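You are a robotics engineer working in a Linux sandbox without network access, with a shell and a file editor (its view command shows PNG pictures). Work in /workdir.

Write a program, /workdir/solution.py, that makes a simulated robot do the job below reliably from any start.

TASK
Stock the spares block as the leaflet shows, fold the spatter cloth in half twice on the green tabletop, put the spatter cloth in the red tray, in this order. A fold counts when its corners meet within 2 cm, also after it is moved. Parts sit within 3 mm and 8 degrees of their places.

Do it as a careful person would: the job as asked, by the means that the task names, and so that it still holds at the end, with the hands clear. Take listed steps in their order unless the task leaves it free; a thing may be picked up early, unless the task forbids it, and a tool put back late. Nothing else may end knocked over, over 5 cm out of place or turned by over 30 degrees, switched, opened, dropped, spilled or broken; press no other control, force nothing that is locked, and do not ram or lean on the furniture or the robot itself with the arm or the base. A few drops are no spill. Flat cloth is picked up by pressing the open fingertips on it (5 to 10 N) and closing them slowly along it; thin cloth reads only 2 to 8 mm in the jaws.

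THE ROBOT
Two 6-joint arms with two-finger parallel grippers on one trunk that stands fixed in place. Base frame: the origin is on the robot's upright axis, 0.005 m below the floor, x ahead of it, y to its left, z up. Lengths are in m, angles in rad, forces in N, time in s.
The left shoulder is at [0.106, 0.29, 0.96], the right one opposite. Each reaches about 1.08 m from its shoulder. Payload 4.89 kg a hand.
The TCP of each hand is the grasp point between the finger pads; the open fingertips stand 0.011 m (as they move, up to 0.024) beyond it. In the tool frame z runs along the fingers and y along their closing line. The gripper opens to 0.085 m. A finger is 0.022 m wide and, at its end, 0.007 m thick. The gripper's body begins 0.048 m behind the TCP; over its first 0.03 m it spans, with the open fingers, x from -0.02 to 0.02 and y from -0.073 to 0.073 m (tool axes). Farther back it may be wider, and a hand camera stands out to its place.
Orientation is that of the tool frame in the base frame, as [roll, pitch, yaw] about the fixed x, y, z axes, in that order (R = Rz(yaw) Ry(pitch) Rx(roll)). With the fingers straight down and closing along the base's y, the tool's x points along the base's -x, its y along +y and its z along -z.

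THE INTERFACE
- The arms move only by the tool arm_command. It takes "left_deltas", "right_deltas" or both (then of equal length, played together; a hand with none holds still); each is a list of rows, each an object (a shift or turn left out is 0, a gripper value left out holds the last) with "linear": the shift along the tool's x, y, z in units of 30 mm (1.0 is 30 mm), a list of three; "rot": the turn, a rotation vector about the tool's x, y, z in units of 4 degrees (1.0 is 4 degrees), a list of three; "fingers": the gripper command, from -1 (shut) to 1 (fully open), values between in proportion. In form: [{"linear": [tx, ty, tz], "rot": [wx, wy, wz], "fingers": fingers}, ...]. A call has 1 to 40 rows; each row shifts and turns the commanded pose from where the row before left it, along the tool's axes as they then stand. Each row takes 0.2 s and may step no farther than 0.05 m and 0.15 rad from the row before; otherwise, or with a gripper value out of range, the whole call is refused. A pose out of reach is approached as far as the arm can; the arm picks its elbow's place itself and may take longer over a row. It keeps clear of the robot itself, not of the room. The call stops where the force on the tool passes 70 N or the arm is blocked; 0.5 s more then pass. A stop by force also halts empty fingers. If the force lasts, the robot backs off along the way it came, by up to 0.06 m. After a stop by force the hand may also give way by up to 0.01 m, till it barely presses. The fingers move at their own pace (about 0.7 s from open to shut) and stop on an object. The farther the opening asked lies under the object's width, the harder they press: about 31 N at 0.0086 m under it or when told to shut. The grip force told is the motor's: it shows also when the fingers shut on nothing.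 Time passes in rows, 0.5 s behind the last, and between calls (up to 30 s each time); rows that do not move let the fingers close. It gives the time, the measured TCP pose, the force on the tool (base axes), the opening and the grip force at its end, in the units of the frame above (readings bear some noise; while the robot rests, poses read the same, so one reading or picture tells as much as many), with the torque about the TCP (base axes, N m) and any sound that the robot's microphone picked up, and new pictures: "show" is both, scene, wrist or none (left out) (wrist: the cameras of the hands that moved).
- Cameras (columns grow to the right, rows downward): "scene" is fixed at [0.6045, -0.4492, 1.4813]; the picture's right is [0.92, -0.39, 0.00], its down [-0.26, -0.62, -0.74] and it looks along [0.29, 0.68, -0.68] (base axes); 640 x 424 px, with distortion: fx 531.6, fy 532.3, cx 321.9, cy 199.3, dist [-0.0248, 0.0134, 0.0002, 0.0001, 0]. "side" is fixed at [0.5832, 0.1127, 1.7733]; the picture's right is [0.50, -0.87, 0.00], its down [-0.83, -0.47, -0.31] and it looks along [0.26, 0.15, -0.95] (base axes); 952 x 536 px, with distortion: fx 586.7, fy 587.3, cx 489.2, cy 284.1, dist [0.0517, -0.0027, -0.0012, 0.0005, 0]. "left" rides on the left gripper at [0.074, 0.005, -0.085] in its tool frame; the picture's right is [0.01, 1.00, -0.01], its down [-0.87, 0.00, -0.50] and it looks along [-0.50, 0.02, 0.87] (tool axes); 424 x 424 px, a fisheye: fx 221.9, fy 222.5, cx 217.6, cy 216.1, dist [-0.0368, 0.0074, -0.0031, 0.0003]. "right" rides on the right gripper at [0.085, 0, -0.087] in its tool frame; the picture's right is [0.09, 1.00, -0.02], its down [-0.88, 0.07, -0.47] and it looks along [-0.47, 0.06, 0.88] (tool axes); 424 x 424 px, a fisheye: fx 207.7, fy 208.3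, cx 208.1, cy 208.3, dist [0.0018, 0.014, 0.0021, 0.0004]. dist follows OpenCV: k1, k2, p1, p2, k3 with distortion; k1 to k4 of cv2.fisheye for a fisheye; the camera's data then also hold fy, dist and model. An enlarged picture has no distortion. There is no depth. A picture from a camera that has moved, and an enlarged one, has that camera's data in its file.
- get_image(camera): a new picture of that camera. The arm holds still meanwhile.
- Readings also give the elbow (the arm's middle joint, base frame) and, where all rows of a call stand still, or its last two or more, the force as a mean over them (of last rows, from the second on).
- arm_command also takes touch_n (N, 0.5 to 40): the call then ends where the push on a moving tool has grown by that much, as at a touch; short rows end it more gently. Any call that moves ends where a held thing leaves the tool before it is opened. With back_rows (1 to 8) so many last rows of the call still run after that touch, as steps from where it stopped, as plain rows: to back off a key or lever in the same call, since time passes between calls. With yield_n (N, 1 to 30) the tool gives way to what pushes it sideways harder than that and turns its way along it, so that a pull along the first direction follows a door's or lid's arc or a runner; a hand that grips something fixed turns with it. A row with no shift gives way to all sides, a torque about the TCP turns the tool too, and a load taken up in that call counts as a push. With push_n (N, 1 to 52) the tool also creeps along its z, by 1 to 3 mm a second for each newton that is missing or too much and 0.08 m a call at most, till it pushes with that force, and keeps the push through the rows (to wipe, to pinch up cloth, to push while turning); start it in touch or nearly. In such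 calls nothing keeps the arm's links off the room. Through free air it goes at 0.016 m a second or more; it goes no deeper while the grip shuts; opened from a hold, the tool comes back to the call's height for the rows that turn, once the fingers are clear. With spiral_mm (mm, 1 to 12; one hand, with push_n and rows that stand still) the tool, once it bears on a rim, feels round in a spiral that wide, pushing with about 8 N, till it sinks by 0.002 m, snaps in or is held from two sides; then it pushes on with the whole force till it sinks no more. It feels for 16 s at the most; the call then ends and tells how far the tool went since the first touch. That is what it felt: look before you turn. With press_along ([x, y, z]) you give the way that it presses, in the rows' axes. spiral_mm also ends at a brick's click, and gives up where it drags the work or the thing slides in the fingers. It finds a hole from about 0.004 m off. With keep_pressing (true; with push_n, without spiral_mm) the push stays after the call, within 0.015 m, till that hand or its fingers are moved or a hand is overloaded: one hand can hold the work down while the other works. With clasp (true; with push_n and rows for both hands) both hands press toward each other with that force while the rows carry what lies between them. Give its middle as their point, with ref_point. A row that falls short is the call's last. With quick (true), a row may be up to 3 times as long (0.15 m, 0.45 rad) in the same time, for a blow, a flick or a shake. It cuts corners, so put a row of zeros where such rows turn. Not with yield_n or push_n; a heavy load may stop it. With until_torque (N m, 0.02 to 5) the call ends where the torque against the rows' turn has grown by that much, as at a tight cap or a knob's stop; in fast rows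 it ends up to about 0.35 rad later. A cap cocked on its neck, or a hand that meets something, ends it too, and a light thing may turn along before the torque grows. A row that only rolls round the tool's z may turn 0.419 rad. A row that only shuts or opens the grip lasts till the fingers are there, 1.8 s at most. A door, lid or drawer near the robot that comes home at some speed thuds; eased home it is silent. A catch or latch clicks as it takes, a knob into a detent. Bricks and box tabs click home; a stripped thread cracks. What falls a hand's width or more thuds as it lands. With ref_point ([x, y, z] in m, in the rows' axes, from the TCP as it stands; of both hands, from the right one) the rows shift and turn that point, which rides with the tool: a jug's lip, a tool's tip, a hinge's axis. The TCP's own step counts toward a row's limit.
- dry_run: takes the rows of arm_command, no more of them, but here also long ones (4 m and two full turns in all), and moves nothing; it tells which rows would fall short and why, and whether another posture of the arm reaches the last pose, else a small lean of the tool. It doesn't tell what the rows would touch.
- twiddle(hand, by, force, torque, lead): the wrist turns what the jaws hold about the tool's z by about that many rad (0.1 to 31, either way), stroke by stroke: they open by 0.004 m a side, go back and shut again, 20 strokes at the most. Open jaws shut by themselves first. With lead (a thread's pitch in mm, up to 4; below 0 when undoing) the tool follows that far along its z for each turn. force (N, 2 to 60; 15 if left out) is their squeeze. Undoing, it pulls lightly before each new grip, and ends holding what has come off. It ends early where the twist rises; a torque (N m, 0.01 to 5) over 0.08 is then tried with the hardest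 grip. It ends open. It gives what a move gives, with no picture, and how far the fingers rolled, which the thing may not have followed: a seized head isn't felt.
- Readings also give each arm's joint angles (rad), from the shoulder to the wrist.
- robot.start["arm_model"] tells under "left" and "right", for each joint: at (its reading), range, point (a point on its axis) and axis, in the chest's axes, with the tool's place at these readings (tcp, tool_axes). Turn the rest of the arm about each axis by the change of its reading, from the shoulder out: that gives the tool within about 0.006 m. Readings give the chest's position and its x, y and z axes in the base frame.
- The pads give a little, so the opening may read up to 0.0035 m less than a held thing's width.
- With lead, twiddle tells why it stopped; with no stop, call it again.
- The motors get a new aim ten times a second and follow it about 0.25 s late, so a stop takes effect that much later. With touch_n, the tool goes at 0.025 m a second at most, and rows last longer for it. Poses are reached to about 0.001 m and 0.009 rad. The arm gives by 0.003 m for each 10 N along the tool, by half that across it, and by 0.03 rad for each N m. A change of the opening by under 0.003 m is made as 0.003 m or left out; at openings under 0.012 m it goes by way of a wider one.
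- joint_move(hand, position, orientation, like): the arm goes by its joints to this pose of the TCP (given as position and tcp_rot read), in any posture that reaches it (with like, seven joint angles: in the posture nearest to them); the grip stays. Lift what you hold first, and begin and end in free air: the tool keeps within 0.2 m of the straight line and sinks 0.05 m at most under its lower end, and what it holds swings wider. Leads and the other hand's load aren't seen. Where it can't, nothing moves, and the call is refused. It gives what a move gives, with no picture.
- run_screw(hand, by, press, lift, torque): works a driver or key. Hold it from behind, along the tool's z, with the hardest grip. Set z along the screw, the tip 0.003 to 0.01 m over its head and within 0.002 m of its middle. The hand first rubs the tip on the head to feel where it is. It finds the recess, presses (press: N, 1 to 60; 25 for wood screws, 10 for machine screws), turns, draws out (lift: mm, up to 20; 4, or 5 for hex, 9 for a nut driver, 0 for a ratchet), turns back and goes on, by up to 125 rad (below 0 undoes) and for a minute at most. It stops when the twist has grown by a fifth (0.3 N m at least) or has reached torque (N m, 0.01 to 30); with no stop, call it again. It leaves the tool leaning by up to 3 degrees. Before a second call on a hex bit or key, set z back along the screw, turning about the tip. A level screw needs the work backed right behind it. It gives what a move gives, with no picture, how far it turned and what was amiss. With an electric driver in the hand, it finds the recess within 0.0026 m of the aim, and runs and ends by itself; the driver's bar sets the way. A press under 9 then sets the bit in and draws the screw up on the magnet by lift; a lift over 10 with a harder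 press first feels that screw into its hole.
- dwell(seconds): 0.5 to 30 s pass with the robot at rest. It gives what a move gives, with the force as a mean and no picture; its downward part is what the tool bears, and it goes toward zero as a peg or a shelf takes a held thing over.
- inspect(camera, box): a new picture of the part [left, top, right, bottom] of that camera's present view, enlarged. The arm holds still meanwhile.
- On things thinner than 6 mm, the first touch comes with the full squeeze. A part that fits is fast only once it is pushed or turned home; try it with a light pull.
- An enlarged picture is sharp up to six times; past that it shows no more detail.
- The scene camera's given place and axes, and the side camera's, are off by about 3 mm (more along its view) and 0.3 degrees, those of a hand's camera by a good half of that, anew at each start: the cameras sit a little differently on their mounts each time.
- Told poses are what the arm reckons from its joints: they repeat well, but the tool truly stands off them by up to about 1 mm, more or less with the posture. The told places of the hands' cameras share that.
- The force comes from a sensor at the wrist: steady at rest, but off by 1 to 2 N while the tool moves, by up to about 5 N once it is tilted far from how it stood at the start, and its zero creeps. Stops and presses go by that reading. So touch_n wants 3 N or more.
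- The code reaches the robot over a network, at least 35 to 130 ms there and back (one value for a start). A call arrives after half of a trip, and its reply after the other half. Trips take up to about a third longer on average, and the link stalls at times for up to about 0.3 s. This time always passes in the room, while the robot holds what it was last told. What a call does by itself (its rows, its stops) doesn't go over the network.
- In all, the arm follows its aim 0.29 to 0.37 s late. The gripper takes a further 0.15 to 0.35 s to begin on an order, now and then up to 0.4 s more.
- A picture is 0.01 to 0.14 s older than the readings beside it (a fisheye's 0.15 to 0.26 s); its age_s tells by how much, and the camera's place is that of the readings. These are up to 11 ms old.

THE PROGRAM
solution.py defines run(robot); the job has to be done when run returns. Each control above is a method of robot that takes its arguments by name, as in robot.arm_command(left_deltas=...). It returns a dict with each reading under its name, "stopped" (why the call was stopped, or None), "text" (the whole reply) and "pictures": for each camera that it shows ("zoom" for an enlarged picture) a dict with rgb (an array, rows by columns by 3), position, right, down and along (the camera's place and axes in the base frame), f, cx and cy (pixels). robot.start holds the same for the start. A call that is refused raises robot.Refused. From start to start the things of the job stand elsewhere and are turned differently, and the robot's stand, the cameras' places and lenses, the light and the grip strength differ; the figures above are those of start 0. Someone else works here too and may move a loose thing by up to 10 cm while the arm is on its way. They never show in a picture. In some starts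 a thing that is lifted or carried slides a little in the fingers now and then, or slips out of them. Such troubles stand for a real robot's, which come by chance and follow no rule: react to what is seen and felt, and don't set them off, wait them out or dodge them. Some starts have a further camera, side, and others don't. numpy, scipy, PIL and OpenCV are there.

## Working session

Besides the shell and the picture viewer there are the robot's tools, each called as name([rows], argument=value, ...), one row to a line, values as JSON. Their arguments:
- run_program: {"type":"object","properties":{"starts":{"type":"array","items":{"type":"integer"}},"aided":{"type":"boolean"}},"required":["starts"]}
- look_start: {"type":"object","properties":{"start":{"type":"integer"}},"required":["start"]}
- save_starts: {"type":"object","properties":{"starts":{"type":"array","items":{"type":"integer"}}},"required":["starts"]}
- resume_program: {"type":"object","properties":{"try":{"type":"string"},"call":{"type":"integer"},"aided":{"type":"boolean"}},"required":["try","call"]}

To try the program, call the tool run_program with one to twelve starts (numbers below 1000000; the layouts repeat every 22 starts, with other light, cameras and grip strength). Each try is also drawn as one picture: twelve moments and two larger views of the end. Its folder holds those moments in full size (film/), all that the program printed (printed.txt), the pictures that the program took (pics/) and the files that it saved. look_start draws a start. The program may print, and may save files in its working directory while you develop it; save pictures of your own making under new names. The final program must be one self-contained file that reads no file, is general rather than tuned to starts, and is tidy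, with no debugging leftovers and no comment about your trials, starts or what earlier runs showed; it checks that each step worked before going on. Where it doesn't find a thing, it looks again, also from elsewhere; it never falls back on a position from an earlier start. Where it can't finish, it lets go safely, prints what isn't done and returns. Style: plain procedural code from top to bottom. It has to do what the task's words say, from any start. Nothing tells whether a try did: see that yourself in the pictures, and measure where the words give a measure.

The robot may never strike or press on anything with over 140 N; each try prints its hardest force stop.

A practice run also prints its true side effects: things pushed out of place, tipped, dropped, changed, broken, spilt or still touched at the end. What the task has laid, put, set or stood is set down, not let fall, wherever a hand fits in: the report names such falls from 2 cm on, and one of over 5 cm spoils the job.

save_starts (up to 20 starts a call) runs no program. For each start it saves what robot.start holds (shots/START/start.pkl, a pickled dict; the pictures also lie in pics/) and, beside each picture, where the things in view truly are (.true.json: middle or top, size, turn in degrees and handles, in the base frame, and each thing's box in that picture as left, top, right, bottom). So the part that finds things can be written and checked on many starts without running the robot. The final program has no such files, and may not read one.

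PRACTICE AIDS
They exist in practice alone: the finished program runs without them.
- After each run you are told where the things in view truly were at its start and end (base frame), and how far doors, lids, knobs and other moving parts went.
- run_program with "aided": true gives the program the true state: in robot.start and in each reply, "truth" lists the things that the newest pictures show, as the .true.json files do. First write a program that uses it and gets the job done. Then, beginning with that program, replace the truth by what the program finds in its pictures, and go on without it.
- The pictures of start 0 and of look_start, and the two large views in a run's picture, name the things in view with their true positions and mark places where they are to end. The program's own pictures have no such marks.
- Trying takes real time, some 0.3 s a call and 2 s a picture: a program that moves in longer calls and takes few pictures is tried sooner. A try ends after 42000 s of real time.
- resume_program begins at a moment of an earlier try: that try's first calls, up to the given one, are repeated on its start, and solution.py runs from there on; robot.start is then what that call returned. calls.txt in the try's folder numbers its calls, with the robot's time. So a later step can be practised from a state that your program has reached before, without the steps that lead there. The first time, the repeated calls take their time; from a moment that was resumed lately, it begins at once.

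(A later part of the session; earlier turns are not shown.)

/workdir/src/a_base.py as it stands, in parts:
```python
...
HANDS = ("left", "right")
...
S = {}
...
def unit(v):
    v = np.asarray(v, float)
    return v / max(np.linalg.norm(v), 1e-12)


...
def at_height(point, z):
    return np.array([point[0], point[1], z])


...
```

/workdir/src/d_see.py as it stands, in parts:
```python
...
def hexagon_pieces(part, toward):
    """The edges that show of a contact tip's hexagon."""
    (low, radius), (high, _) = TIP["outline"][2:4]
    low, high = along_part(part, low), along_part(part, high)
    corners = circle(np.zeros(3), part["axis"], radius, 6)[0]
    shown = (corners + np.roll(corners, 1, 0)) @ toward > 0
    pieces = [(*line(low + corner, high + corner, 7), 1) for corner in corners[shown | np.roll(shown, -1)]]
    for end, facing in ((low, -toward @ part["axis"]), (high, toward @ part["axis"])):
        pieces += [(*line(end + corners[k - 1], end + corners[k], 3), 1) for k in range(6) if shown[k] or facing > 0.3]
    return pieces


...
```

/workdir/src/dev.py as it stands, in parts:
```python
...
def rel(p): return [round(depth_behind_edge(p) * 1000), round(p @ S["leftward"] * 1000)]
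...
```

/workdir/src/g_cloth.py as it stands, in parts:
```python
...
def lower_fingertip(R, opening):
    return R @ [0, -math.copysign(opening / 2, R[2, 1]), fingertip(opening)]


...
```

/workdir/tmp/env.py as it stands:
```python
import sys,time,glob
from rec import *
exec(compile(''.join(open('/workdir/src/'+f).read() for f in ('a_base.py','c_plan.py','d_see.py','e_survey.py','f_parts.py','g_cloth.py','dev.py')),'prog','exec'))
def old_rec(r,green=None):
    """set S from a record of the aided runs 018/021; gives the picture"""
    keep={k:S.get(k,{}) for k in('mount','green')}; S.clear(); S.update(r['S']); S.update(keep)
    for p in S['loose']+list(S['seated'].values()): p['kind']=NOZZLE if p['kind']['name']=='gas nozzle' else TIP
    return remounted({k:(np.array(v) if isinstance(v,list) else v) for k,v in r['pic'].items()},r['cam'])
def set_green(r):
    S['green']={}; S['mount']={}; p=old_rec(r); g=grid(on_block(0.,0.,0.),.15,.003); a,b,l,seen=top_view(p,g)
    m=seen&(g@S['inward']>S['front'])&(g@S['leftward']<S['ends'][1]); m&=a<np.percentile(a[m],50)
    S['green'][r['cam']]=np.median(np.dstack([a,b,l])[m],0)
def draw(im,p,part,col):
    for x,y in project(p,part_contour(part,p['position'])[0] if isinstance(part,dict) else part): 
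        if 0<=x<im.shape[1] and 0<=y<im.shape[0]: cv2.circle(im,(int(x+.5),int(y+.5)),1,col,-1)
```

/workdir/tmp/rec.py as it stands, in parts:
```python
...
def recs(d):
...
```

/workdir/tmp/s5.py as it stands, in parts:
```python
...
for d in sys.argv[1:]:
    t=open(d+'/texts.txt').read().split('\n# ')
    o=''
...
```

```bash
cd /workdir && cat src/xs.py; cat tmp/rec.py; grep -h "STOP" runs/0[4-7]*/log.txt | sed 's/STOP [0-9]*//' | cut -c1-170 | sort | uniq -c | sort -rn | head -20; grep -l LOST runs/0[5-7]*/log.txt | tr '\n' ' '; cat tmp/s13.py | head -40
```

```text
import base64, zlib
def start(robot):
    begin(Spy(robot)); S.update(pickle.loads(zlib.decompress(base64.b64decode("eJyN3HdYFFfbBnAUbMSoMbYYe5RgwRYVo9GDYkNiSRATkBBBwLWhAnaN2BtiW2ssUUTFTieIINgQe0GlaBRFxN0Fey/fsHrvmPtgvpc/gvxYZmeee57nHHJxTaDFyhM7zIwf07TWQaVGjR7nG6Cdpg0q5TdsqCZA+5uC1XzHjRozqfnvQ0b7eTcfNW5kwDAPPz+PSdqg8r/7eQ8Z7esf4DduSIB2hfJDxldqg8r4er1/yQqto9kcrX0JT+087c9aa8cSjuZztJqyQaW8AiaN8S76kZI+7bUL5r//rnlQiR+0ffv27f1O+TD+x9EsQOu5wL6GeeNOtcfH9ElKi7L+bcHb04lNrNZHx4zvJrTKtzVlNJZF76Ip//F7VFF+KtFt2O9dejsL2zUrDRe/7iu6N/nm+Kl8B+NPefsHlRrq5+3tq1ystcb80wcpKk2bYXFJRZ8P5YUXfW65s8SXdkUHCbIY6e0ToP3vH06ocMj4w8tXJhd9rpe98/0PjwsqNXL0aH9vpcZBpf29PQK8vYrOJchyqId/Pd/RkyeP9FaqN9doFiOG+b7/roWvxyhvraZ1UKkJHsP8A7Q9xap5TUuWd4gPKj1y9ARvo6xZEZAw/I+XQRZ+77+eWSqhRIhviyAL/3G+I7Q9zT58BJUZPcbbd5jvUOUlf3n2ufAg7LVC4wJGDvP1Lu6aHEvONV5VSxyghW9IiYRSM0XWiz+GJwSECHydb9Wq7O5aO8Xyk9N7JU2bJt5frYXP6NH/VautMQ52098ahFto/M1qTf9OKm3u2ytr9l3xvtAeE4f5/z+Flj/uv39rTWvHEsY6atpq2mm6ffooQUsf3rg3xSA8+x6tV7t+8r9OQeOo6Vt0pJL/05H8h/85Y+ALvajSe8+5vbuPFnsk8//pSIO6dWuQMl4vUruvDLRrnyYfKegzpQcDPIYE1AsYNgZ3jKZt0X9sNcM17XsK7eSbPfdWmaL5vqdY+j5nTYeeYmKTtS0TPzdoOvYU8542HZ6XPlTzQ0+xblPi+NSo7zWd5DMqgxtgDOp7fezC4NsPR4uXRfmvmC/wdWCs3cyc4/PF72XOfPVT5hTR2G1JyhPr9aavR06cHNrMfv2Hn9OYbiB8XffxyIHT9m4Tr8MeXOjjOfhDiv9RpNjYfpfWZenF2oASef7VopNSfy35d2KTj8s9XL0FRv3XkTYtex5Q2kUv3o0432O1TWKxRyr5Px1p7ojNVf0u60REeH+n37YcLvZI5v/TkXy794655qQTPnvamxfapMpHUkaJ/xAPZV5oSimjRPmXh58yWzVf/Hu6aqrKs9W+7NCCsHNXqhYI7VzlVUHmAaPHaDVazWr7siPzXinlz/vwjVKeI0cPGfHhW+XeOkxpHqZ//633ZGn2WYeDHilJH9GGFyXFqMZf2BlpnnKIISNHB2iKaeIaRXVQrrSrXUkzM/9/8k6vvpUvbLym7Rn0OCNJ91NcnTm6PFH3dZfWF1PyxZwNrcZfiFB90uBpX3zTP1908NnRxu/0VZPHDB8QvWLxLbHv8refO189afIKW8v+YfnjLTHYYenGrs6qxx/yzOne9JYoWyk7/eQq1X2uJfSYYXlL/LLBv9v1r06ZvPLLarsS8nPE9iafRd5fr/os2/ozB7veEIe3l61pf/+i5F+2/Wu+s/8lk9s0fnw2ZfgNUeGfZYNC0lWfUX7diHmL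bgjLBbOaP7BNN/k4y9G3x0TcFF0rHw2+XFa93vd1uyk6J8R4NByh+vGUxcPcLHLEnZkl1+7ZrfrYqMGxiVVypLp5RbRtuaPjLXH6j90LA19mmrzg0cqqk9zviDX1HtoFPP/H5PrUCu82Lbkj/npUJ+FtrRsm1y5xbdf4/B3RO/dBOQ8b1TvPsJm96Kbsy70u1u1fMk86DnJvFDfY6VlcJl1vvpj2oEot3wmqG5eLUgEeI5SlvW+QRUDRNkS+5Sw+3HL2g5UxFjgzXSeK5pnWcC4Jt33RUj3At8D42X5D9sd+qHL4A6P3b3f1Yzfb6XXf+Lnr5ydMbjyfEsoybBf4h0/RR1DpYb4TPPy8/mM1i2pSMexAWJ5I8yrR6tjC3CTMW+OxyhbtOf6fA3z4QYED/esApXz8lAXjQ5N2S6vf6tfZtz50uYW3r5f/h+/kN0v7xuPCuY87et2QNgmOnT+8eK6yzxsyclxAgLeffCZ9VpVGU1faaGZ2rWFph6fm6aJ3+ZKxjiG3TcWBb+keMz3FQ/U5up8Cp3dPFz1iHi1YWypX8o2F23+udER+/VNrt6/nzZS9r2el22/sVLeJ2BBbdl666Do41y1vaK7k69aubeRuJfvDC30KLt2Wj8PXBefrgisLXa/v66mePjG/YFlquugQlVpyVrM7ki83TD354l6u5PesWmnHhMnO1wXn64LzdcH5uuB8XXC+rmmirdXXlpeLcv7c9dwdydu5x6efC5Y9eLXvxp59ZL9zrsHQxM9k72x5pUXbtFzJV9kver5rvuwFU0Vyg56y8/0G5/sNzvcbnO83+LY/j+wOeHfL5I1Kz/htq6NcHzjXB871gXN94FwfONcHzvWBc33gXB841wfO9YFzfU6fOqW1WXy5qI+73foiT3KuG5zrBue6wblucK4bnOsG57rBuW5wrhuc6wbnusG5buNW1DgVc0auG5zrBue6wblucK4bnOsG57rBuW5wrhuc6wbnusG5bvBP1e3tpYnjdAdVr+3qZW5X6YpQfq/dUefBHckXdhk8duU+2XMmV+lQ3ld2nvNwnvNwnvNwnvNwnvNwnvNwnvNwnvNwnvPwn+PqfLH/uly3nQ8uZFhtUP1Ivf0dTvwk1xPO9YRzPeFcTzjXE871hHM94VxPONcTzvWEcz3hXE841xPO9VQ+j/15hVxPONcTzvWEcz3hXE841xPO9YRzPeFcTzjXE871hHM94VxPONezyt6eYVmXrkjzE87zE87zE87zE87zE87zE87zE87zE87zE87zE87zE87zE87zE87zEz6wgk1nz6mqJwSsuOFV7apUZzjXGc51hnOd4VxnONcZznWGc53hXGc41xnOdYZzneFcZzjXGf6pOu/tebN0RgfZS89YebbfixyTe3X8p3rBL1eleQLneQLneQLneQLneQLneQLneQLneQLneQLneQLneQLneQLneQLneQIv2XTelg2DZHf16jiiSk3ZIzYUfrfoqppL+ZJN+01YK+cC51zgnAucc4FzLnDOBc65wDkXOOcC51zgnAucc4FzLnDOBc65wDkXOOcSlTp+rlmWPMfgPMfgPMfgPMfgPMfgPMfgPMfgPMfgPMfgPMfgPMfgPMfgPMfgPMfgPMfgPMfgPMfg7vEOa47Fqu62JOXggloZUl5wzgvOecE5LzjnBee84JwXnPOCc15wzgvOecE5LzjnBee84JwXnPOCc17wT+UV8+jN4E7jVbcYWOFJZfcMaR7CeR7CeR7CeR7CeR7CeR7CeR7CeR7CeR7CeR7CeR7CeR7CeR7CeR7CeR7CeR7CeR7CLa+EvC6xWvXdtVybrd8k9x2c+w7OfQfnvoNz38G57+Dcd3DuOzj3HZz7Ds59B+e+g3Pfwbnv4Nx3cO47OPcdnPsOzn034FbokEY35RzhnCOcc4RzjnDOEc45wjlHOOcI5xzhnCOcc4RzjnDOEc45wjlHOOcI5xzhnCOcc3wd9mDd3gaZUo5wzhHOOcI5RzjnCOcc4ZwjnHOEc45wzhHOOcI5RzjnCOcc4ZwjnHOEc45wzhH+qRwr2EQ0jmqj+tYxnS7YemVK6yOc10c4r49wXh/hvD7CeX2E8/oI5/URzusjnNdHOK+PcF4f4bw+wnl9hPP6COf1Ec7rI5zXR7hnpV+PTnRW/UfbBeWSQ+U+hXOfwrlP4dyncO5TOPcpnPsUzn0K5z6Fc5/CuU/h3Kdw7lM49ymc+xTOfQrnPoVzn8K5T+Hcp4/fXLLrnSf3KZz7FM59Cuc+hXOfwrlP4dyncO5TOPcpnPsUzn0K5z6Fc5/CuU/h3Kdw7lM49ymc+xTOfbr+SL2JF62zpD6Fc5/CuU/h3Kdw7lM49ymc+xTOfQrnPoVzn8K5T+Hcp3DuUzj3KZz7FM59Cuc+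hXOfwrlP4dyn3RaN3Oc2PEvqUzj3KZz7FM59Cuc+hXOfwrlP4dyncO5TOPcpnPsUzn0K5z6Fc5/CuU/h3Kdw7lM49ymc+xQe71A+uPBL1fU/xd3J3SXnC+d84ZwvnPOFc75wzhfO+cI5XzjnC+d84ZwvnPOFc75wzhfO+cI5XzjnC+d84ZwvnPPV1rCoM9og5wvnfOGcL5zzhXO+cM4XzvnCOV845wvnfOGcL5zzhXO+cM4XzvnCOV845wvnfOGcL5zz/eGffs7Pm2dL6y+c1184r79wXn/hvP7Cef2F8/oL5/UXzusvnNdfOK+/cF5/4bz+wnn9hfP6C+f1F87rL5zXXzivv3Bef+E+Pj4Pmzy6afJboX8GzRgj5w7n3OGcO5xzh3PucM4dzrnDOXc45w7n3OGcO5xzh3PucM4dzrnDOXc45w7n3OGcO5xzh3Pui0bmHbaMkHOHc+5wzh3OucM5dzjnDufc4Zw7nHOHc+5wzh3OucM5dzjnDufc4Zw7nHOHc+5wzh3OucM/lXvippoHNoer/t13371a8ShbWt/hvL7DeX2H8/oO5/Udzus7nNd3OK/vcF7f4by+w3l9h/P6Duf1Hc7rO5zXdziv73Be3+G8vsN5fYfz+g6vPOvQQJ8Lau5ZL/5oXbvtNSl3OOcO59zhnDucc4dz7nDOHc65wzl3OOcO59zhnDucc4dz7nDOHc65wzl3OOcO59zhnDucc591KG3YtvFy7nDOHc65wzl3OOcO59zhnDucc4dz7nDOHc65wzl3OOcO59zhnDucc4dz7nDOHc65wzl3OOfedF61zS3i5NzhnDucc4dz7nDOHc65wzl3OOcO59zhnDucc4dz7nDOHc65wzl3OOcO59zhnDucc4dz7hf7eF6Ne3FN2tfBeV8H530dnPd1cN7XwXlfB+d9HZz3dXDe18F5XwfnfR2c93Vw3tfBeV8H530dnPd1cN7XwXlfB+d9HZz3dVOq7K3YteN1KV845wvnfOGcL5zzhXO+cM4XzvnCOV845wvnfOGcL5zzhXO+cM4XzvnCOV845wvnfOGc7zdZL3qcnHpdms9wns9wns9wns9wns9wns9wns9wns9wns9wns9wns9wns9wns9wns9wns9wns9wns9wns9pm7v/MSBR7kc49yOc+xHO/QjnfoRzP8K5H+Hcj3DuRzj3I5z7Ec79COd+hHM/wrkf4dyPcO5HOPejn2ZZ9LV3cl5wzgvOecE5LzjnBee84JwXnPOCc15wzgvOecE5LzjnBee84JwXnPOCc15wzqtmi2t6ny7/SPMQzvMQzvMQzvMQzvMQzvMQzvMQzvMQzvMQzvMQzvMQzvMQzvMQzvMQzvMQzvMQzvMw5Yl1w/sz/5H6CM59BOc+gnMfwbmP4NxHcO4jOPcRnPsIzn0E5z6Ccx/BuY/g3Edw7iM49xGc+wjOfTQ8IWDQpCNyH8G5j+DcR3DuIzj3EZz7CM59BOc+gnMfwbmP4NxHcO4jOPcRnPsIzn0E5z6Ccx8t6DLYoYT5DSkXOOcC51zgnAucc4FzLnDOBc65wDkXOOcC51zgnAucc4FzLnDOBc65wDkXZX7lHv1GzgXOucA5FzjnAudc4JwLnHOBcy5wzgVezPNkjM65wDkXOOcC51zgnAucc4FzLkoegQu7ybnAORc45wLnXOCcC5xzgXMucM4FzrnAORc45wLnXOCcC5xzgXMucM4Fzrko+4Ba/bzlXOCcC5xzgXMucM4FzrnAORc45wLnXOCcC7yY5y8ZnXOBcy5wzgXOucA5FzjnknHmWeyXc+Vc4JwLnHOBcy5wzgXOucA5FzjnAudc4JwLnHOBcy5wzgXOucA5FzjnAudcbCI2OF3ddkPaJ8N5nwznfTKc98lw3ifDeZ8M530ynPfJcN4nw3mfDC/meWJG530ynPfJcN4nw3mfDOd98oyV9oXrj8v1h3P94Vx/ONcfzvWHc/3hXH841x/O9Ydz/eFcfzjXH871h3P94Vx/ONc/fWL+Qo+78vyB8/yBF/OcN6MX85w3oxfznDejF/OcN6MX85w3oxfznDejF/OcN6MX85w3oxfz/Dqj8/yB8/yB8/yB8/yB8/xp7LbEyqrcTel+hvP9DOf7Gc73M5zvZzjfz3C+n+F8P8P5fobz/Qzn+xnO9zOc72c438/TRNuUe43lesKLef6e0Yt5/p7Ri3n+ntGLef6e0Yt5/p7Ri3n+ntGLef6e0Yt5/p7RuZ5wriec6wnnesK5nucbZP22r7dcNzjXDc51g3Pd4Fw3ONcNznWDc93gXDc41w3OdYNz3eBct0alZ7zwH3FTmodwnodwnodwnodwnodwnodwnodwnodwnodwnodwnodwnoeT8q1Wtg+S6wPn+sC5PnCuD5zrA+f6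wLk+cK4PnOsD5/rAuT5wrs/pU6davtkt1wHOdYBzHeBcBzjXAc51gHMd4FwHONcBznWAcx3q7/c7lXxanidwnidwnidwnidwnidwnidwnidwnidwnidwnifjVtTQzC2QrxdezHMmjV7McyaNXsxzJo1ezHMmjV7McyaNXsxzJo3O1wvn64Xz9Z4Yn2juWDFHui44XxecrwvO1wXn64LzdcH5uuB8XXC+rtquXpsqtswp7jmWRi/mOZZGL+Y5lkYv5jmWRi/mOZZGL+Y5lkbnfoRzP47tZNnxUn/5/OF8/nA+fzifP5zPH87nD+fzh/P5H623//KasfJ9Auf7BM73CZzvEzjfJ3C+T2pYDPT7bbn8vnB+Xzi/L5zfF87vq3z+vEGkfHw4Hx/Ox4fz8Q+lbQ67c1HOEc45wot5XmX3XY/l18P59TGP3rQPO6Er+v9td1vGnZA891yDz8pHpJrc8krIpVH35NfD+fXu8Q5jWn+mL/q9baB9xzTJ27rHT6rT9oTkK+0XrX/RXD2O8vveZ8+a6qX3hfP7KvvI7Qd+1Bftm446J6ZJzseBf+o4yvy0ydt13OTK+mofOEo+DpyPo8y1692C9UW/b2X+0fWi5FwH+DFH27+dVhw2udKfk8vt0xftl78oO/ui5DNW2oc8MZO9WsaZb32qHZF8QuKm3l0qqcdX7stqZ87qi9bVwJplLknO7wvn94Urn3P2NTgmuXJ/WSyqdVRyPk84n6dyH4cvv68v6oPfxOfpkivzrLDZwkuS83XB+brgfF1wpd/7p4Qek1y5X/w3bDoquY+Pz6qJa49IzvnCv21VNrv54hSTK3Okzy9fGESlX78/9dPSdMm5DnCuA5zrAOc6wLkOcK4DnOsA5zrAuQ7wT9VhXrWMt+XmJZtcmXf5X7c2iMG55zp4fXlZcq4bnOsG57rBuW5wrhuc6wbn+sC5PnCuD5zrA/9UfZQv6+cGHpJ8acqT+YFPEiXvv3j1mXb5CSZX8p5942eD+PX7qBvvrlyWvOzuWn6GAbLH1ZljnnU+XXLNMoM2ta/syjpsFXPykuTKPjE2pJfsyu9/DsuOXpSc5y2c6w/n+sN5/sCvhIwZVcsyRXLbBV2WPjNPlrz5tYY+oa+SJL+//diuQYUHJd/vp3nwxa0DJlf2B/VC/Q1ixzHHfpUHXZGcc4FzLnDOBc65wDkXOOcC51zgnAuc72c4389wvp/hfD/D+X6GK/OhiiE73uTKPi9hmNYgnjvdOtjw+hXJuf5wrj+c6w/n+sO5/nCuP5zrD+f6w7n+cK4znOsM5zrDuc7wT9X5XIMsl5BzcSZXfs/5pXm0QfxVs8WTPXWvSq4cf+6f669IbmZmVmPBV7IrfRQ2ftVlyXm9gPN6Aef1As7rBZzXCzivF3BeL+BcfzjX/6P6/Kv+H13Xv+oP/1T9lxqmbnI5EmNy5feuRw/TjfNqyKEtVyXnvOCcF5zzgnNecM4LznnBOS845wXnvOCcF5zz+uh6/1X/j87zX/WHc/3hXP/e5UsuiX1qEEtSntjl7siQ3K6t+4ULjWTnvOCcF5zzgnNecM4LznnBOS845wXnvOCcF5zz+ug8/7Wewsd0srRNvfy35C3L7p76R1qsXM8LfVLaJEabfGPh9iZTqxeIf/ot3vesaabknBec84JzXnDOC855wTkvOOcF57zgnBec84JzXnDOC855wTkXOOdiqhvl8vBCn2N27QuK1rU7gaMyJVf2aRN972VIfvdVWDm3obKv8a38p8Ptq5L3ujm5ma2H7Lx/gPP+Ac77BzjvH+C8f4Dz/gHO+wc47x/gvH+A8/4Bzrn0iHnkUcqloGhfdyTUP0tyZf/svOJ+puScF5zzgnNecM4LznnBOS845wXnvOCcF5zzgnNecM4LznnBOS8457Vu7do3JyYViLPPnF41j86SfPrwhKBarWVvca1hHct9mZLz3IPz3IPz3IPz3IPz3IPz3IPz3IPz3IPz3IPz3IPz3IPz3IPz3IPz3CuYKtYGrysQdefohnVpny055wXnvOCcF5zzgnNecM4LznnBOS845wXnvOCcF5zzgnNecM4LznnBOS8459V1cG4bpwMF4rij7ea0SdmST0jc1DruaZbkPA/hPA/hPA/hPA/hPA/hPA/hPA/hPA/hPA/hPA/hPA/hPA/hPA/hPA/hPA/hPA9X2S86Vz1bzgvOecE5LzjnBee84JwXnPOCc15wzgvOecE5LzjnBee84JwXnPOCc15wzgvOed2zajUy+7WcF5zzgnNecM4LznnBOS845wXnvOCcF5zzgnNecM4LznnBOS845wXnvOCcF5zz6mx5pczm2oXCt/Ksq04HsiXndQ3O6xqc1zU4r2twXtfgvK7BeV2D87oG53UNzusanNc1OK9r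cF7X4LyuwXldg/O6Bud1Dc7r2nLD1BDvzoVS38G57+Dcd3DuOzj3HZz7Ds59B+e+g3Pfwbnv4Nx3cO47OPcdnPsOzn0H576Dc9/Bue/unGsgmvwu5wXnvOCcF5zzgnNecM4LznnBOS845wXnvOCcF5zzgnNecM4LznnBOS845wXnvDpEpWYWTJfzgnNecM4LznnBOS845wXnvOCcF5zzgnNecM4LznnBOS845wXnvOCcF5zzgnNewat9x0f+JecF57zgnBec84JzXnDOC855wTkvOOcF57zgnBec84JzXnDOC855wTkvOOcF57xyJlepPDFZ3ofAeR8C530InPchcN6HwHkfAud9CJz3IXDeh8B5HwLnfQic9yFw3ofAeR8C530InPchcN6HwHkf0s49fs8POYXS38XBOUc45wjnHOGcI5xzhHOOcM4RzjnCOUc45wjnHOGcI5xzhHOOcM4RzjnCOUc453i03v6tgSXuS39nCC/m70uNznMVznMVznMVznMVznMVznMVznMVznMVznMVznMVznMVznMVznMVznMVznMVznMVznNV6beHOV/cl/5+Fc59Cue/34ZzvnDOF875wjlfOOcL53zhnC+c84VzvnDOF875wjlfOOcL53zhnC+c84Vzvsrr7Lo3kPsUzn0K53kL53kL53kL53kL53kL53kL53kL53kL53kL53kL53kL53kL53kL53kL53kL53mb8sQ6eHtrue/g3Edw7iM49xGc+wjOfQTnPoJzH8G5j+DcR3DuIzj3EZz7CM59BOc+gnMfbY1xsJv+1iDcQuNvVmv6d9KBvu7Pw0LuSl7SfcraCpXzJXcYtaaDf6DsS6dGZ10pyBdBSx/euDfFIDz7Hq1Xu35ykvtlfa/szLuSb8std8/OQX694bHVotDYfOE//M8ZA1/oRZXee87t3X3UdJ7sOE92nCc7znNQt24NUsbrRWr3lYF27dNM58mO82THecbG9ru0Lksv1gaUyPOvFp00betDzWKHu5LnFi4JSdwme9+ONtcLzeXjxM5Nq1HfI19sWvY8oLSLXrwbcb7HapvEpFa9u5S2mnhX8nUrr9v9ki67+c0pU+a3zhdzR2yu6ndZJyLC+zv9tuWw6TzZcZ7sOE92nKdv994x15x0wmdPe/NCm1TTebLjPNlxnmObLWs5c69erDu/VWO4uSeptLlvr6zZd8VUXdurLwP14rD74qhBtSJMPm9n5nR/J72IHZAadahntMlXDJv+rb6RXuzubR7dyD/O5ButG571eq4TW+w6Ry/ceMDkYXmp46+l6cSqdpOiC08kmjx626g6AzfoRI9qma47Xx4y+SHvysfOjNaJLsueZbotTTH5yYaxo3p21YmO5asOqmh1xORXbg2qeqiKTrSd1zor+cBRk+dsMTvYPu+eaFmy/6CAn46b3OAR6hX+9z3RZNqoLKu8VJOP6/lzjdM39WL9Z6U0Tj/vM/mM0s+SukfpxZEpnaKCL6n1CTr659DEuXoRN3Zi1KN3an1Wz7araKvcJ3uGRkb9qvQvPMQ+N2ZfU73Y8ltB1MGBCSbfW3Khu/VbnVjj1Di6wcwkk/+d3Lz05nM6caxhRObhgckmPxp4cc9XITqRvOms63i9Wp9zYqLz8nE6caCmIdN6plqfrLe13lj20onolZaDsqofM/mdg8lbZ9XUif2VrLMW71Hr83Cqz4+v9ffErkXdB9nZnzD5ZM8vzWpUNYhzWyIi3Tz2m3xO/bjtS/P04ugaQ2RyUKTJl91w61cuXi/ig62jrOJiTL5+U4lnM4L0Yu/sIVGLbqn12e6+beNLd70Imbwx6n6FgyaPrO3Yw7+VXvwYNzKzSW31PknMLjTozPWi53cLXa9FqPU58ad2pZfSR133bs9c0uuwyS+5ft/p2g6d+KHxUdeu19X63Pjq+m3nKTrRbmtO5mN/tT66qzODzvTRiVZ1zQZtL6feJ09Xf9umZz2daLaudpbLJrU+06ddyvPsZRDnkzwjl3wVbvKFP0xaklXTII5Fb4h83C3K5Ctf1bYdYFDqs+tqpMuYWJNvjk+5fipJL/Zv/jIq8c94k++eNHRu9+V6Ebq6b9Q3x9X6xLYv3zzRSy9OH+vm2m2SWp/Dz/ant7PVi+NdPDOfVlDvkzMxztP2ldOLlITprmFb1fpkjHvZ0DpbJxJsN2QO6qD2UW6bTaf+2qsTMRHxrhXOqfW5/8g+4KsZOhFuczXzkLdan1cRd79ersyf3TueuPq/Uusza83Ks3uU9ehCduXIlPNqfZb80mGCVV+DOH6hT+S3b9T6rKv2T51N9QwiIXV+ZJC1OmdC02cdq/5IqU/i4cgHTuqcCdda+y49qhfbot5GDpyuzpkEp9NVy63Ri77ptTJ/S1frc7yy38EZ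w/WiV/8OrpVGqPW5cL6a98sf9ML+5C+ZKWbqfXJ96YHy/hX1olOPca7jVqn1ye83OEp3Uydsk5dnfttM7aPHFUq5eUXpROsf9rtmJqv1MTsTZn5trk7YxJ7ODPolzeTzIwfGPt9rEBdfpEQ8WaDOmRV+r9zHzjCI1MI3Ea7R6pzZ1Oqv0vecDOJgbvvIpBtqfXbe77bX08ogIrL8IxuWV+dM9L5856znerH9/N7IBbbqnEn2DX7jdFIvztx67DKhldpHp2y+Cz21QS9OuFfObHxcrc8V/ZUfu49R1ouMFq7Zbmp9cnZNfXywq14kDuiTGfxQrU/B8Prr21VV5uTZ4a5d5qv1edH4mP2+PGW96z0/81Ft9T6xyB+u+zZeJ/YeDXXdFqnWZ/GZ6pvscwziUjX/COuu6pxZszihR0KUQaSV3xuxeJQ6Z0J+9ChoM88gEkvmRzxco86ZfZ+VXrXHxSAin38T+csRtT7xaTs7WTUziB0F7pEJhWp9ji7ol7vxrV70e3gqY+litT7nez0Oqn5eLxxG3XOx/0bto+wya9ssDdGLbnfLZD6JU+uTd6xTdllln9N5SCPXHX3VPno4J2fWjF560f5610zX22p93nab1/RlTb34zmWw6+eT1fqUs2h20c+gE80vTctMqnhSnbf5V+cGVy0Q6d99EzHopVqfDTumNS9zV6lPY/eIQ43UObNjaIPL0+MNIqnu2ohGP6lzJtLq+LTnQQYRVfVSxMKp6pxJyh3RaOzvBpE+Z17GMye1j9K2Vjqd38ogzpqFuuzMV+uTPiQ6wNNCed8pKRlu09X63GjgWivrsrKePv3HpWJV9T7R33x72ClML5LGvslI3qnW59lfISNOTdGLv/U1XQPs1D4qObjXl9376kXU0PaZVpfV+lSoa4g/WE9ZX3KcXTNGqPVZZbHON6NXgbjc/2J4cIQ6ZzYf7lzt568LxKkeFSIeXVPrs2fmrYNpBoM49INDxK/l1DkT12W+t/0hg4huPTviYBt1zhw2s/k8YblBOGt/d/liv1qfM0nno9p4G0T/itMyDndX+yjzj/Fue2wNovfCdS7js9T65Hb62sLK0iC6l4rLsB6r1uf+66RdG7P1QgSmu2SVVu+T1we8nKrv04sOrx5mLF6v1qfMlHKvlszQizbjK7natVb7qHKHvVvKDtCLFg9sMh8eV+vzZ91BAxtOLRBXR80KTx6uzplt19+9Wd+3QJwekhhutUqdM+EbtoZWrV8gUlxehC9KVuuT4ObQJ/iRQcT0axNxX6/WJ/XrgseljxnE5S22GU3Kq/fJxczl66evUfYVtZ1drm1W63N9rW2358MN4uQav4wltmof3fs1Wzemk7KefrnUpetptT5Pqs9YkV9RySt4T8ZjT7U+ZlcadfTMUdbZciddtj9X61N+VVpOprKvi559N8MlWK1PdefRC53mKevLu1Ku5RueUudth1qdR+8rEBkLvwt/3ECdMztfHMrNm1EgzgT6hrv0VedMTJz34sEDlPqMDwtPnKTOmeQJlm0zrApE3Mjb4d+EqnPmVLt92T+9MIiB4RVdumnU+lx94jQ77aRB/NTMJuPpG7U+t6KeN7XfaBCO23u7hK1Q61Pgv+HigTEG0aOBJmNQY7WPXrbuOqWNvUHYbZjjUiFJrU+ph3ca7FH2dR1rhGQcGqD2UaXwRWmN7upF2xWHXPzvqfWpNaal30ZlX9eywvWMRoFqffj31sXT6sbdriP/ngjn1ze80/nXnjfl30Ph/Pr4T/zeCjczMwucma4r+mymNZxLsrwSMqaTZb4wNIqqPvI7vSin/OOrdapnOmr2OS/Tiy+Vf2zqofrxsbV6ikK9+D74Vvved86aPGr1uevWfQziR02Lzc5C9c0HZ4+vvMsgfu86pZzHmjMmV368wuuyBcKv1vGxIx+cNvmUcobQXJ8CMedp5cwJvVVXDtvp7JECseace9dZIadM7uzsnB7XoFDs2rlzZ/DrkyZX3m7UlsBCkTj7aeV1zqq32HzQIuh6oTjv3nVK6N60j8/nTIc698Xt9sG39pdRXTmPdS363BfK6TgmDD7x8XVd3tRfL5TTf726+sWP65M3uK6+6HzSXn9/4eM6P6tfoCuq2xoPt/MmL8pjp5fx/5uZdf38X8cf7zDNeD5DJqaq56MN0HoGWfiM9AjQarSa1fZlt74Le+CfckFo52p/1gZZjB7j7avVlNFYOprN0WrKz1PQ2rGEo7nyRZUF9jVcnyxaVatVbpJDRjm3xi/zksw+fBQddlzz/wOgMDbQ"))));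 S["cameras"] = {}
    return nearest_hand(S["tray"].mean(0))
import pickle, cv2, numpy as np, glob
def recs(d):
    out=[]
    with open(d+'/rec.pkl','rb') as f:
        while True:
            try: r=pickle.load(f)
            except EOFError: break
            r['pic']['rgb']=cv2.imdecode(np.frombuffer(r['png'],np.uint8),1); r['run']=d.split('/')[-1]
            T=r['truth']; r['truth']=(T['things'] if isinstance(T,dict) else T) or []
            out.append(r)
    return out
def sheet(ims,cols,out='/workdir/tmp/m.png',labels=None,scale=1):
    h=max(i.shape[0] for i in ims); w=max(i.shape[1] for i in ims); rows=-(-len(ims)//cols)
    M=np.zeros((rows*h,cols*w,3),np.uint8)
    for k,i in enumerate(ims):
        if i.ndim==2: i=np.dstack([i]*3)
        i=np.ascontiguousarray(np.clip(i,0,255).astype(np.uint8)[:,:,::-1])
        if labels: cv2.putText(i,str(labels[k]),(3,int(12/scale)),0,0.4/scale,(0,255,255),max(1,int(1/scale)))
        M[k//cols*h:k//cols*h+i.shape[0],k%cols*w:k%cols*w+i.shape[1]]=i
    if scale!=1: M=cv2.resize(M,None,fx=scale,fy=scale,interpolation=cv2.INTER_AREA)
    cv2.imwrite(out,M)
      4    ['move_together', 'move', 'go', 'g'] stopped in row 5 (right hand): the held thing left the tool; the commanded pose is now the measured one
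      3    ['move_together', 'move', 'go', 'g'] stopped in row 4 (right hand): the held thing left the tool; the commanded pose is now the measured one
      2    ['move_together', 'move', 'go', 'g'] stopped in row 6 (right hand): the held thing left the tool; the commanded pose is now the measured one
      2    ['move_together', 'move', 'go', 'g'] stopped in row 4 (left hand): the held thing left the tool; the commanded pose is now the measured one
      1    ['work_fingers', 'clamp_overhang', 'clamp_overhang', 'fold_second'] stopped in row 3 (right hand): the force on the tool passed its limit at 91 N (the readings are fro
      1    ['work_fingers', 'clamp_overhang', 'clamp_overhang', 'fold_first'] stopped in row 3 (right hand): the force on the tool passed its limit at 84 N (the readings are from
      1    ['set_fingers', 'seat_part', 'g', 'stock_block'] stopped in row 1 (right hand): the force on the tool passed its limit at 70 N (the readings are from after the
      1    ['move_together', 'slide_cloth', 'g', 'turn_to_edge'] stopped in row 3 (left hand): the held thing left the tool; the commanded pose is now the measured one
      1    ['move_together', 'move', 'go', 'g'] stopped in row 7 (right hand): the held thing left the tool; the commanded pose is now the measured one
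      1    ['move_together', 'move', 'go', 'g'] stopped in row 6 (right hand): the force on the tool passed its limit at 108 N (the readings are from after th
      1    ['move_together', 'move', 'go', 'g'] stopped in row 5 (left hand): the held thing left the tool; the commanded pose is now the measured one
      1    ['move_together', 'carry_cloth', 'carry_cloth', 'clamp_overhang'] stopped in row 2 (left hand): the force on the tool passed its limit at 101 N (the readings are from 
      1    ['insert', 'g', 'seat_part', 'g'] stopped in row 2 (right hand): the force on the tool passed its limit at 91 N (the readings are from after the
      1    ['insert', 'g', 'seat_part', 'g'] stopped in row 2 (right hand): the force on the tool passed its limit at 70 N (the readings are from after the
      1    ['insert', 'g', 'seat_part', 'g'] stopped in row 2 (right hand): the force on the tool passed its limit at 116 N (the readings are from after th
exec(open('/workdir/tmp/env.py').read())
import re,ast
OFF={'064':4,'065':3,'066':3,'068':3}
rows=[]
for d in sys.argv[1:]:
    if d[-12:] in ('065_start139','065_start140','065_start143','065_start145'): continue
    L=open(d+'/log.txt').read().splitlines()
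    cl=[l for l in L if ' clamp ' in l and 'None' not in l]
    bite=float(re.search(r"'(0\.\d+)'\)",cl[0]).group(1))*1000; w=float(re.search(r" w (\S+)",cl[0]).group(1))
    sc=[np.array(ast.literal_eval(re.search(r"(\[.*?\])",l).group(1))) for l in L if 'seen_corner' in l][:2]
    R=[r for r in recs(d)]
    P_=[r for r in R if "fold_first" in r["tags"] and "peek" in r["tags"]]
    E=next(r for r in R if r["n"]>P_[-1]["n"] and "see_cloth" in r["tags"]); B=[r for r in R if "fold_first" in r["tags"] and "see_cloth" in r["tags"]][-1]
    S.update(P_[-1]["S"])
    C=lambda r:(lambda c:np.c_[depth_behind_edge(c),c@S["leftward"],c[:,2]-S["top"]]*1000)(np.array([t for t in r["truth"] if t["name"]=="spatter cloth"][0]["own_corners"]))
    b,e,fl=C(P_[-1]),C(E),C(B); v=[]
    for (h,top,bot),s in zip((("left",0,3),("right",1,2)),sc):
        q,Rr=S["pose"][h]; t=depth_behind_edge(q+lower_fingertip(Rr,0))*1000
        v.append([-fl[top][0]-3,s[0]-b[bot][0],t-b[bot][0],e[top][0]-t,e[bot][0]-b[bot][0],e[top][0]-e[bot][0]])
    rows.append((d[-12:]+B["cam"][0],[OFF.get(d[-12:-9],1.5),bite,w,*np.mean(v,0)]))
print('off bite w truebite seen-true tip-bot end-tip botmoved E')
for n,v in sorted(rows,key=lambda r:r[1][-1]+r[1][0]): print(n,' '.join('%5.1f'%x for x in v))
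A=np.array([v for n,v in rows]); print(A.mean(0).round(1),A.std(0).round(1)); print(np.corrcoef(A.T,A[:,-1]+A[:,0])[-1].round(2))
```

```bash
cd /workdir/tmp && cat > u2.py <<'E'
exec(open('/workdir/tmp/env.py').read())
rows=[]
for d in sorted(glob.glob('/workdir/runs/07[01]_*')+glob.glob('/workdir/runs/06[89]_*')):
    try: R=recs(d)
    except: continue
    Pk=[r for r in R if 'carry_to_tray' in r['tags'] and 'peek' in r['tags']]
    if len(Pk)<5: continue
    r=Pk[-4] if len(Pk)>=6 else Pk[-3]
    for k,r in enumerate(Pk):
        S.update(r['S']); h=max(HANDS,key=lambda h:S['grip'][h]); p,Rr=S['pose'][h]
        t=[t for t in r['truth'] if t['name']=='spatter cloth']
        if not t: continue
        t=t[0]; tip=p+lower_fingertip(Rr,0); way=unit(at_height(Rr[:,2],0))
        if tip[2]-S['top']>0.185 and tip[2]-S['top']<0.23:
            e=[t for t in R[-1]['truth'] if t['name']=='spatter cloth']; C=np.array(e[0]['own_corners']) if e else np.zeros((4,3))
            rows.append((round(math.acos(-Rr[2,2]),2),d[-12:],k,round(tip[2]-S['top'],3),round((np.array(t['centre'])-tip)@way*1000),round((tip[2]-t['centre'][2])*1000),[round(x*1000) for x in ((np.array(t['corners'])-tip)@way)],round(np.linalg.norm(C[:,None]-C,axis=2).max()*1000)))
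for r in sorted(rows): print(*r)
E
python3 u2.py | awk 'NR%2==0 || $1>0.25'
```

```text
0.3 069_start139 2 0.191 2 60 [7, -10, -42, -5] 11
0.3 069_start147 2 0.192 7 58 [-23, 14, 5, -21] 11
0.3 069_start148 2 0.192 2 59 [-22, 3, 4, -20] 8
0.35 070_start151 2 0.193 3 63 [-15, 5, -35, -27] 9
0.4 070_start137 2 0.189 8 65 [-27, 6, 6, -8] 14
0.41 070_start141 2 0.192 6 65 [-32, -9, 25, -37] 11
0.45 069_start145 2 0.202 9 64 [-19, -4, 9, -18] 12
0.45 071_start141 2 0.197 8 68 [-44, -28, 64, -25] 12
0.55 069_start134 2 0.19 9 59 [-37, -7, 41, -27] 10
0.59 071_start149 2 0.189 9 54 [-17, 9, 22, -3] 11
0.6 068_start154 2 0.197 9 67 [-24, 1, 11, -12] 11
0.65 070_start142 2 0.187 11 63 [-42, 13, 35, -7] 14
0.7 068_start135 2 0.198 14 61 [-16, 66, -5, -40] 11
0.74 071_start142 2 0.192 14 59 [-15, 19, 13, 2] 18
0.75 068_start136 2 0.19 10 62 [46, 2, -41, -29] 8
0.75 070_start152 2 0.192 13 61 [-21, 74, -30, -32] 11
0.85 070_start150 2 0.197 15 61 [11, 16, -14, -15] 10
0.9 069_start140 2 0.187 14 59 [-35, -9, 68, -6] 8
0.9 069_start144 2 0.199 19 59 [-34, 24, 85, -11] 36
0.9 070_start144 2 0.189 17 52 [-31, 9, 77, -18] 10
0.95 069_start133 2 0.196 23 57 [-5, 86, -4, -26] 10
```

```bash
cd /workdir/tmp && cat > u3.py <<'E'
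exec(open('/workdir/tmp/env.py').read())
import re
for f in sorted(glob.glob('/workdir/runs/*/log.txt')):
    d=f[:-8]; ns=[int(m) for m in re.findall(r"STOP (\d+) \['move_together', 'move', 'go'.*held thing",open(f).read())]
    if not ns: continue
    R=recs(d); T=open(d+'/texts.txt').read()
    for n in ns:
        b=[r for r in R if r['n']<n][-1]; A=[r for r in R if r['n']>n][:5]
        S.update(b['S']); h=b['cam']
        def pos(n): return np.array(eval(re.search(h+r"_position: (\[.*?\])",T[T.index(f"# {n} "):]).group(1)))
        p0,p1=pos(n-1),pos(n)
        parts=lambda r:[t for t in r['truth'] if t['name'] in('gas nozzle','contact tip')]
        before=[np.array(t['centre']) for r in R if r['n']<n for t in parts(r)]
        new={tuple(t['centre']):t for r in A for t in parts(r) if min(np.linalg.norm(np.array(t['centre'])-q) for q in before)>0.004}
        print(d[-12:],n,'pick depth',rel(p0)[0],'moved',np.subtract(rel(p1),rel(p0)),round((p1-p0)[2]*1000),'| landed',[(t['name'][0],rel(np.array(c))[0],round(np.linalg.norm((np.array(c)-p0)[:2])*1000),round((c[2]-S['top'])*1000),t['tilt']) for c,t in new.items()])
E
python3 u3.py 2>&1 | cut -c1-200
```

```text
Traceback (most recent call last):
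  File "/workdir/tmp/u3.py", line 6, in <module>
    R=recs(d); T=open(d+'/texts.txt').read()
                 ~~~~^^^^^^^^^^^^^^^^
FileNotFoundError: [Errno 2] No such file or directory: '/workdir/runs/039_start65/texts.txt'
```

```bash
cd /workdir/tmp && python3 - <<'E'
s=open('u3.py').read()
s=s.replace("T=open(d+'/texts.txt').read()","T=open(d+'/texts.txt').read() if glob.glob(d+'/texts.txt') else None")
s=s.replace("p0,p1=pos(n-1),pos(n)","p0,p1=(pos(n-1),pos(n)) if T else (S['pose'][h][0],)*2")
open('u3.py','w').write(s)
E
python3 u3.py 2>&1 | cut -c1-200
```

```text
/039_start65 39 pick depth 174 moved [0 0] 0 | landed [('g', 142, 33, 9, 90)]
/039_start65 59 pick depth 57 moved [0 0] 0 | landed [('g', 57, 8, 9, 90)]
/039_start65 95 pick depth 62 moved [0 0] 0 | landed [('g', 58, 9, 9, 90)]
/039_start74 51 pick depth 47 moved [0 0] 0 | landed []
/043_start81 38 pick depth 36 moved [0 0] 0 | landed [('g', 17, 25, 8, 90), ('g', 27, 293, 8, 90)]
/043_start81 82 pick depth 34 moved [0 0] 0 | landed [('g', 15, 36, 8, 90), ('g', 56, 62, 8, 90)]
048_start115 51 pick depth 30 moved [30 44] 91 | landed [('g', 63, 38, 8, 90), ('c', 59, 57, 6, 90)]
053_start141 27 pick depth 78 moved [15 25] 88 | landed []
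053_start141 74 pick depth 41 moved [36 34] 91 | landed [('g', 15, 34, 8, 90)]
062_start154 28 pick depth 73 moved [61  7] 91 | landed []
062_start159 64 pick depth 32 moved [18 27] 91 | landed []
062_start163 30 pick depth 74 moved [ 68 112] 88 | landed [('g', 101, 47, 22, 56)]
063_start154 53 pick depth 39 moved [14  4] 91 | landed [('g', 35, 5, 25, 0)]
064_start163 42 pick depth 47 moved [21  5] 90 | landed []
064_start164 43 pick depth 30 moved [26  0] 87 | landed []
069_start144 28 pick depth 139 moved [ 22 -40] 83 | landed [('g', 107, 39, 9, 90)]
071_start149 51 pick depth 41 moved [ 15 -14] 90 | landed [('g', 183, 184, 92, 0)]
```

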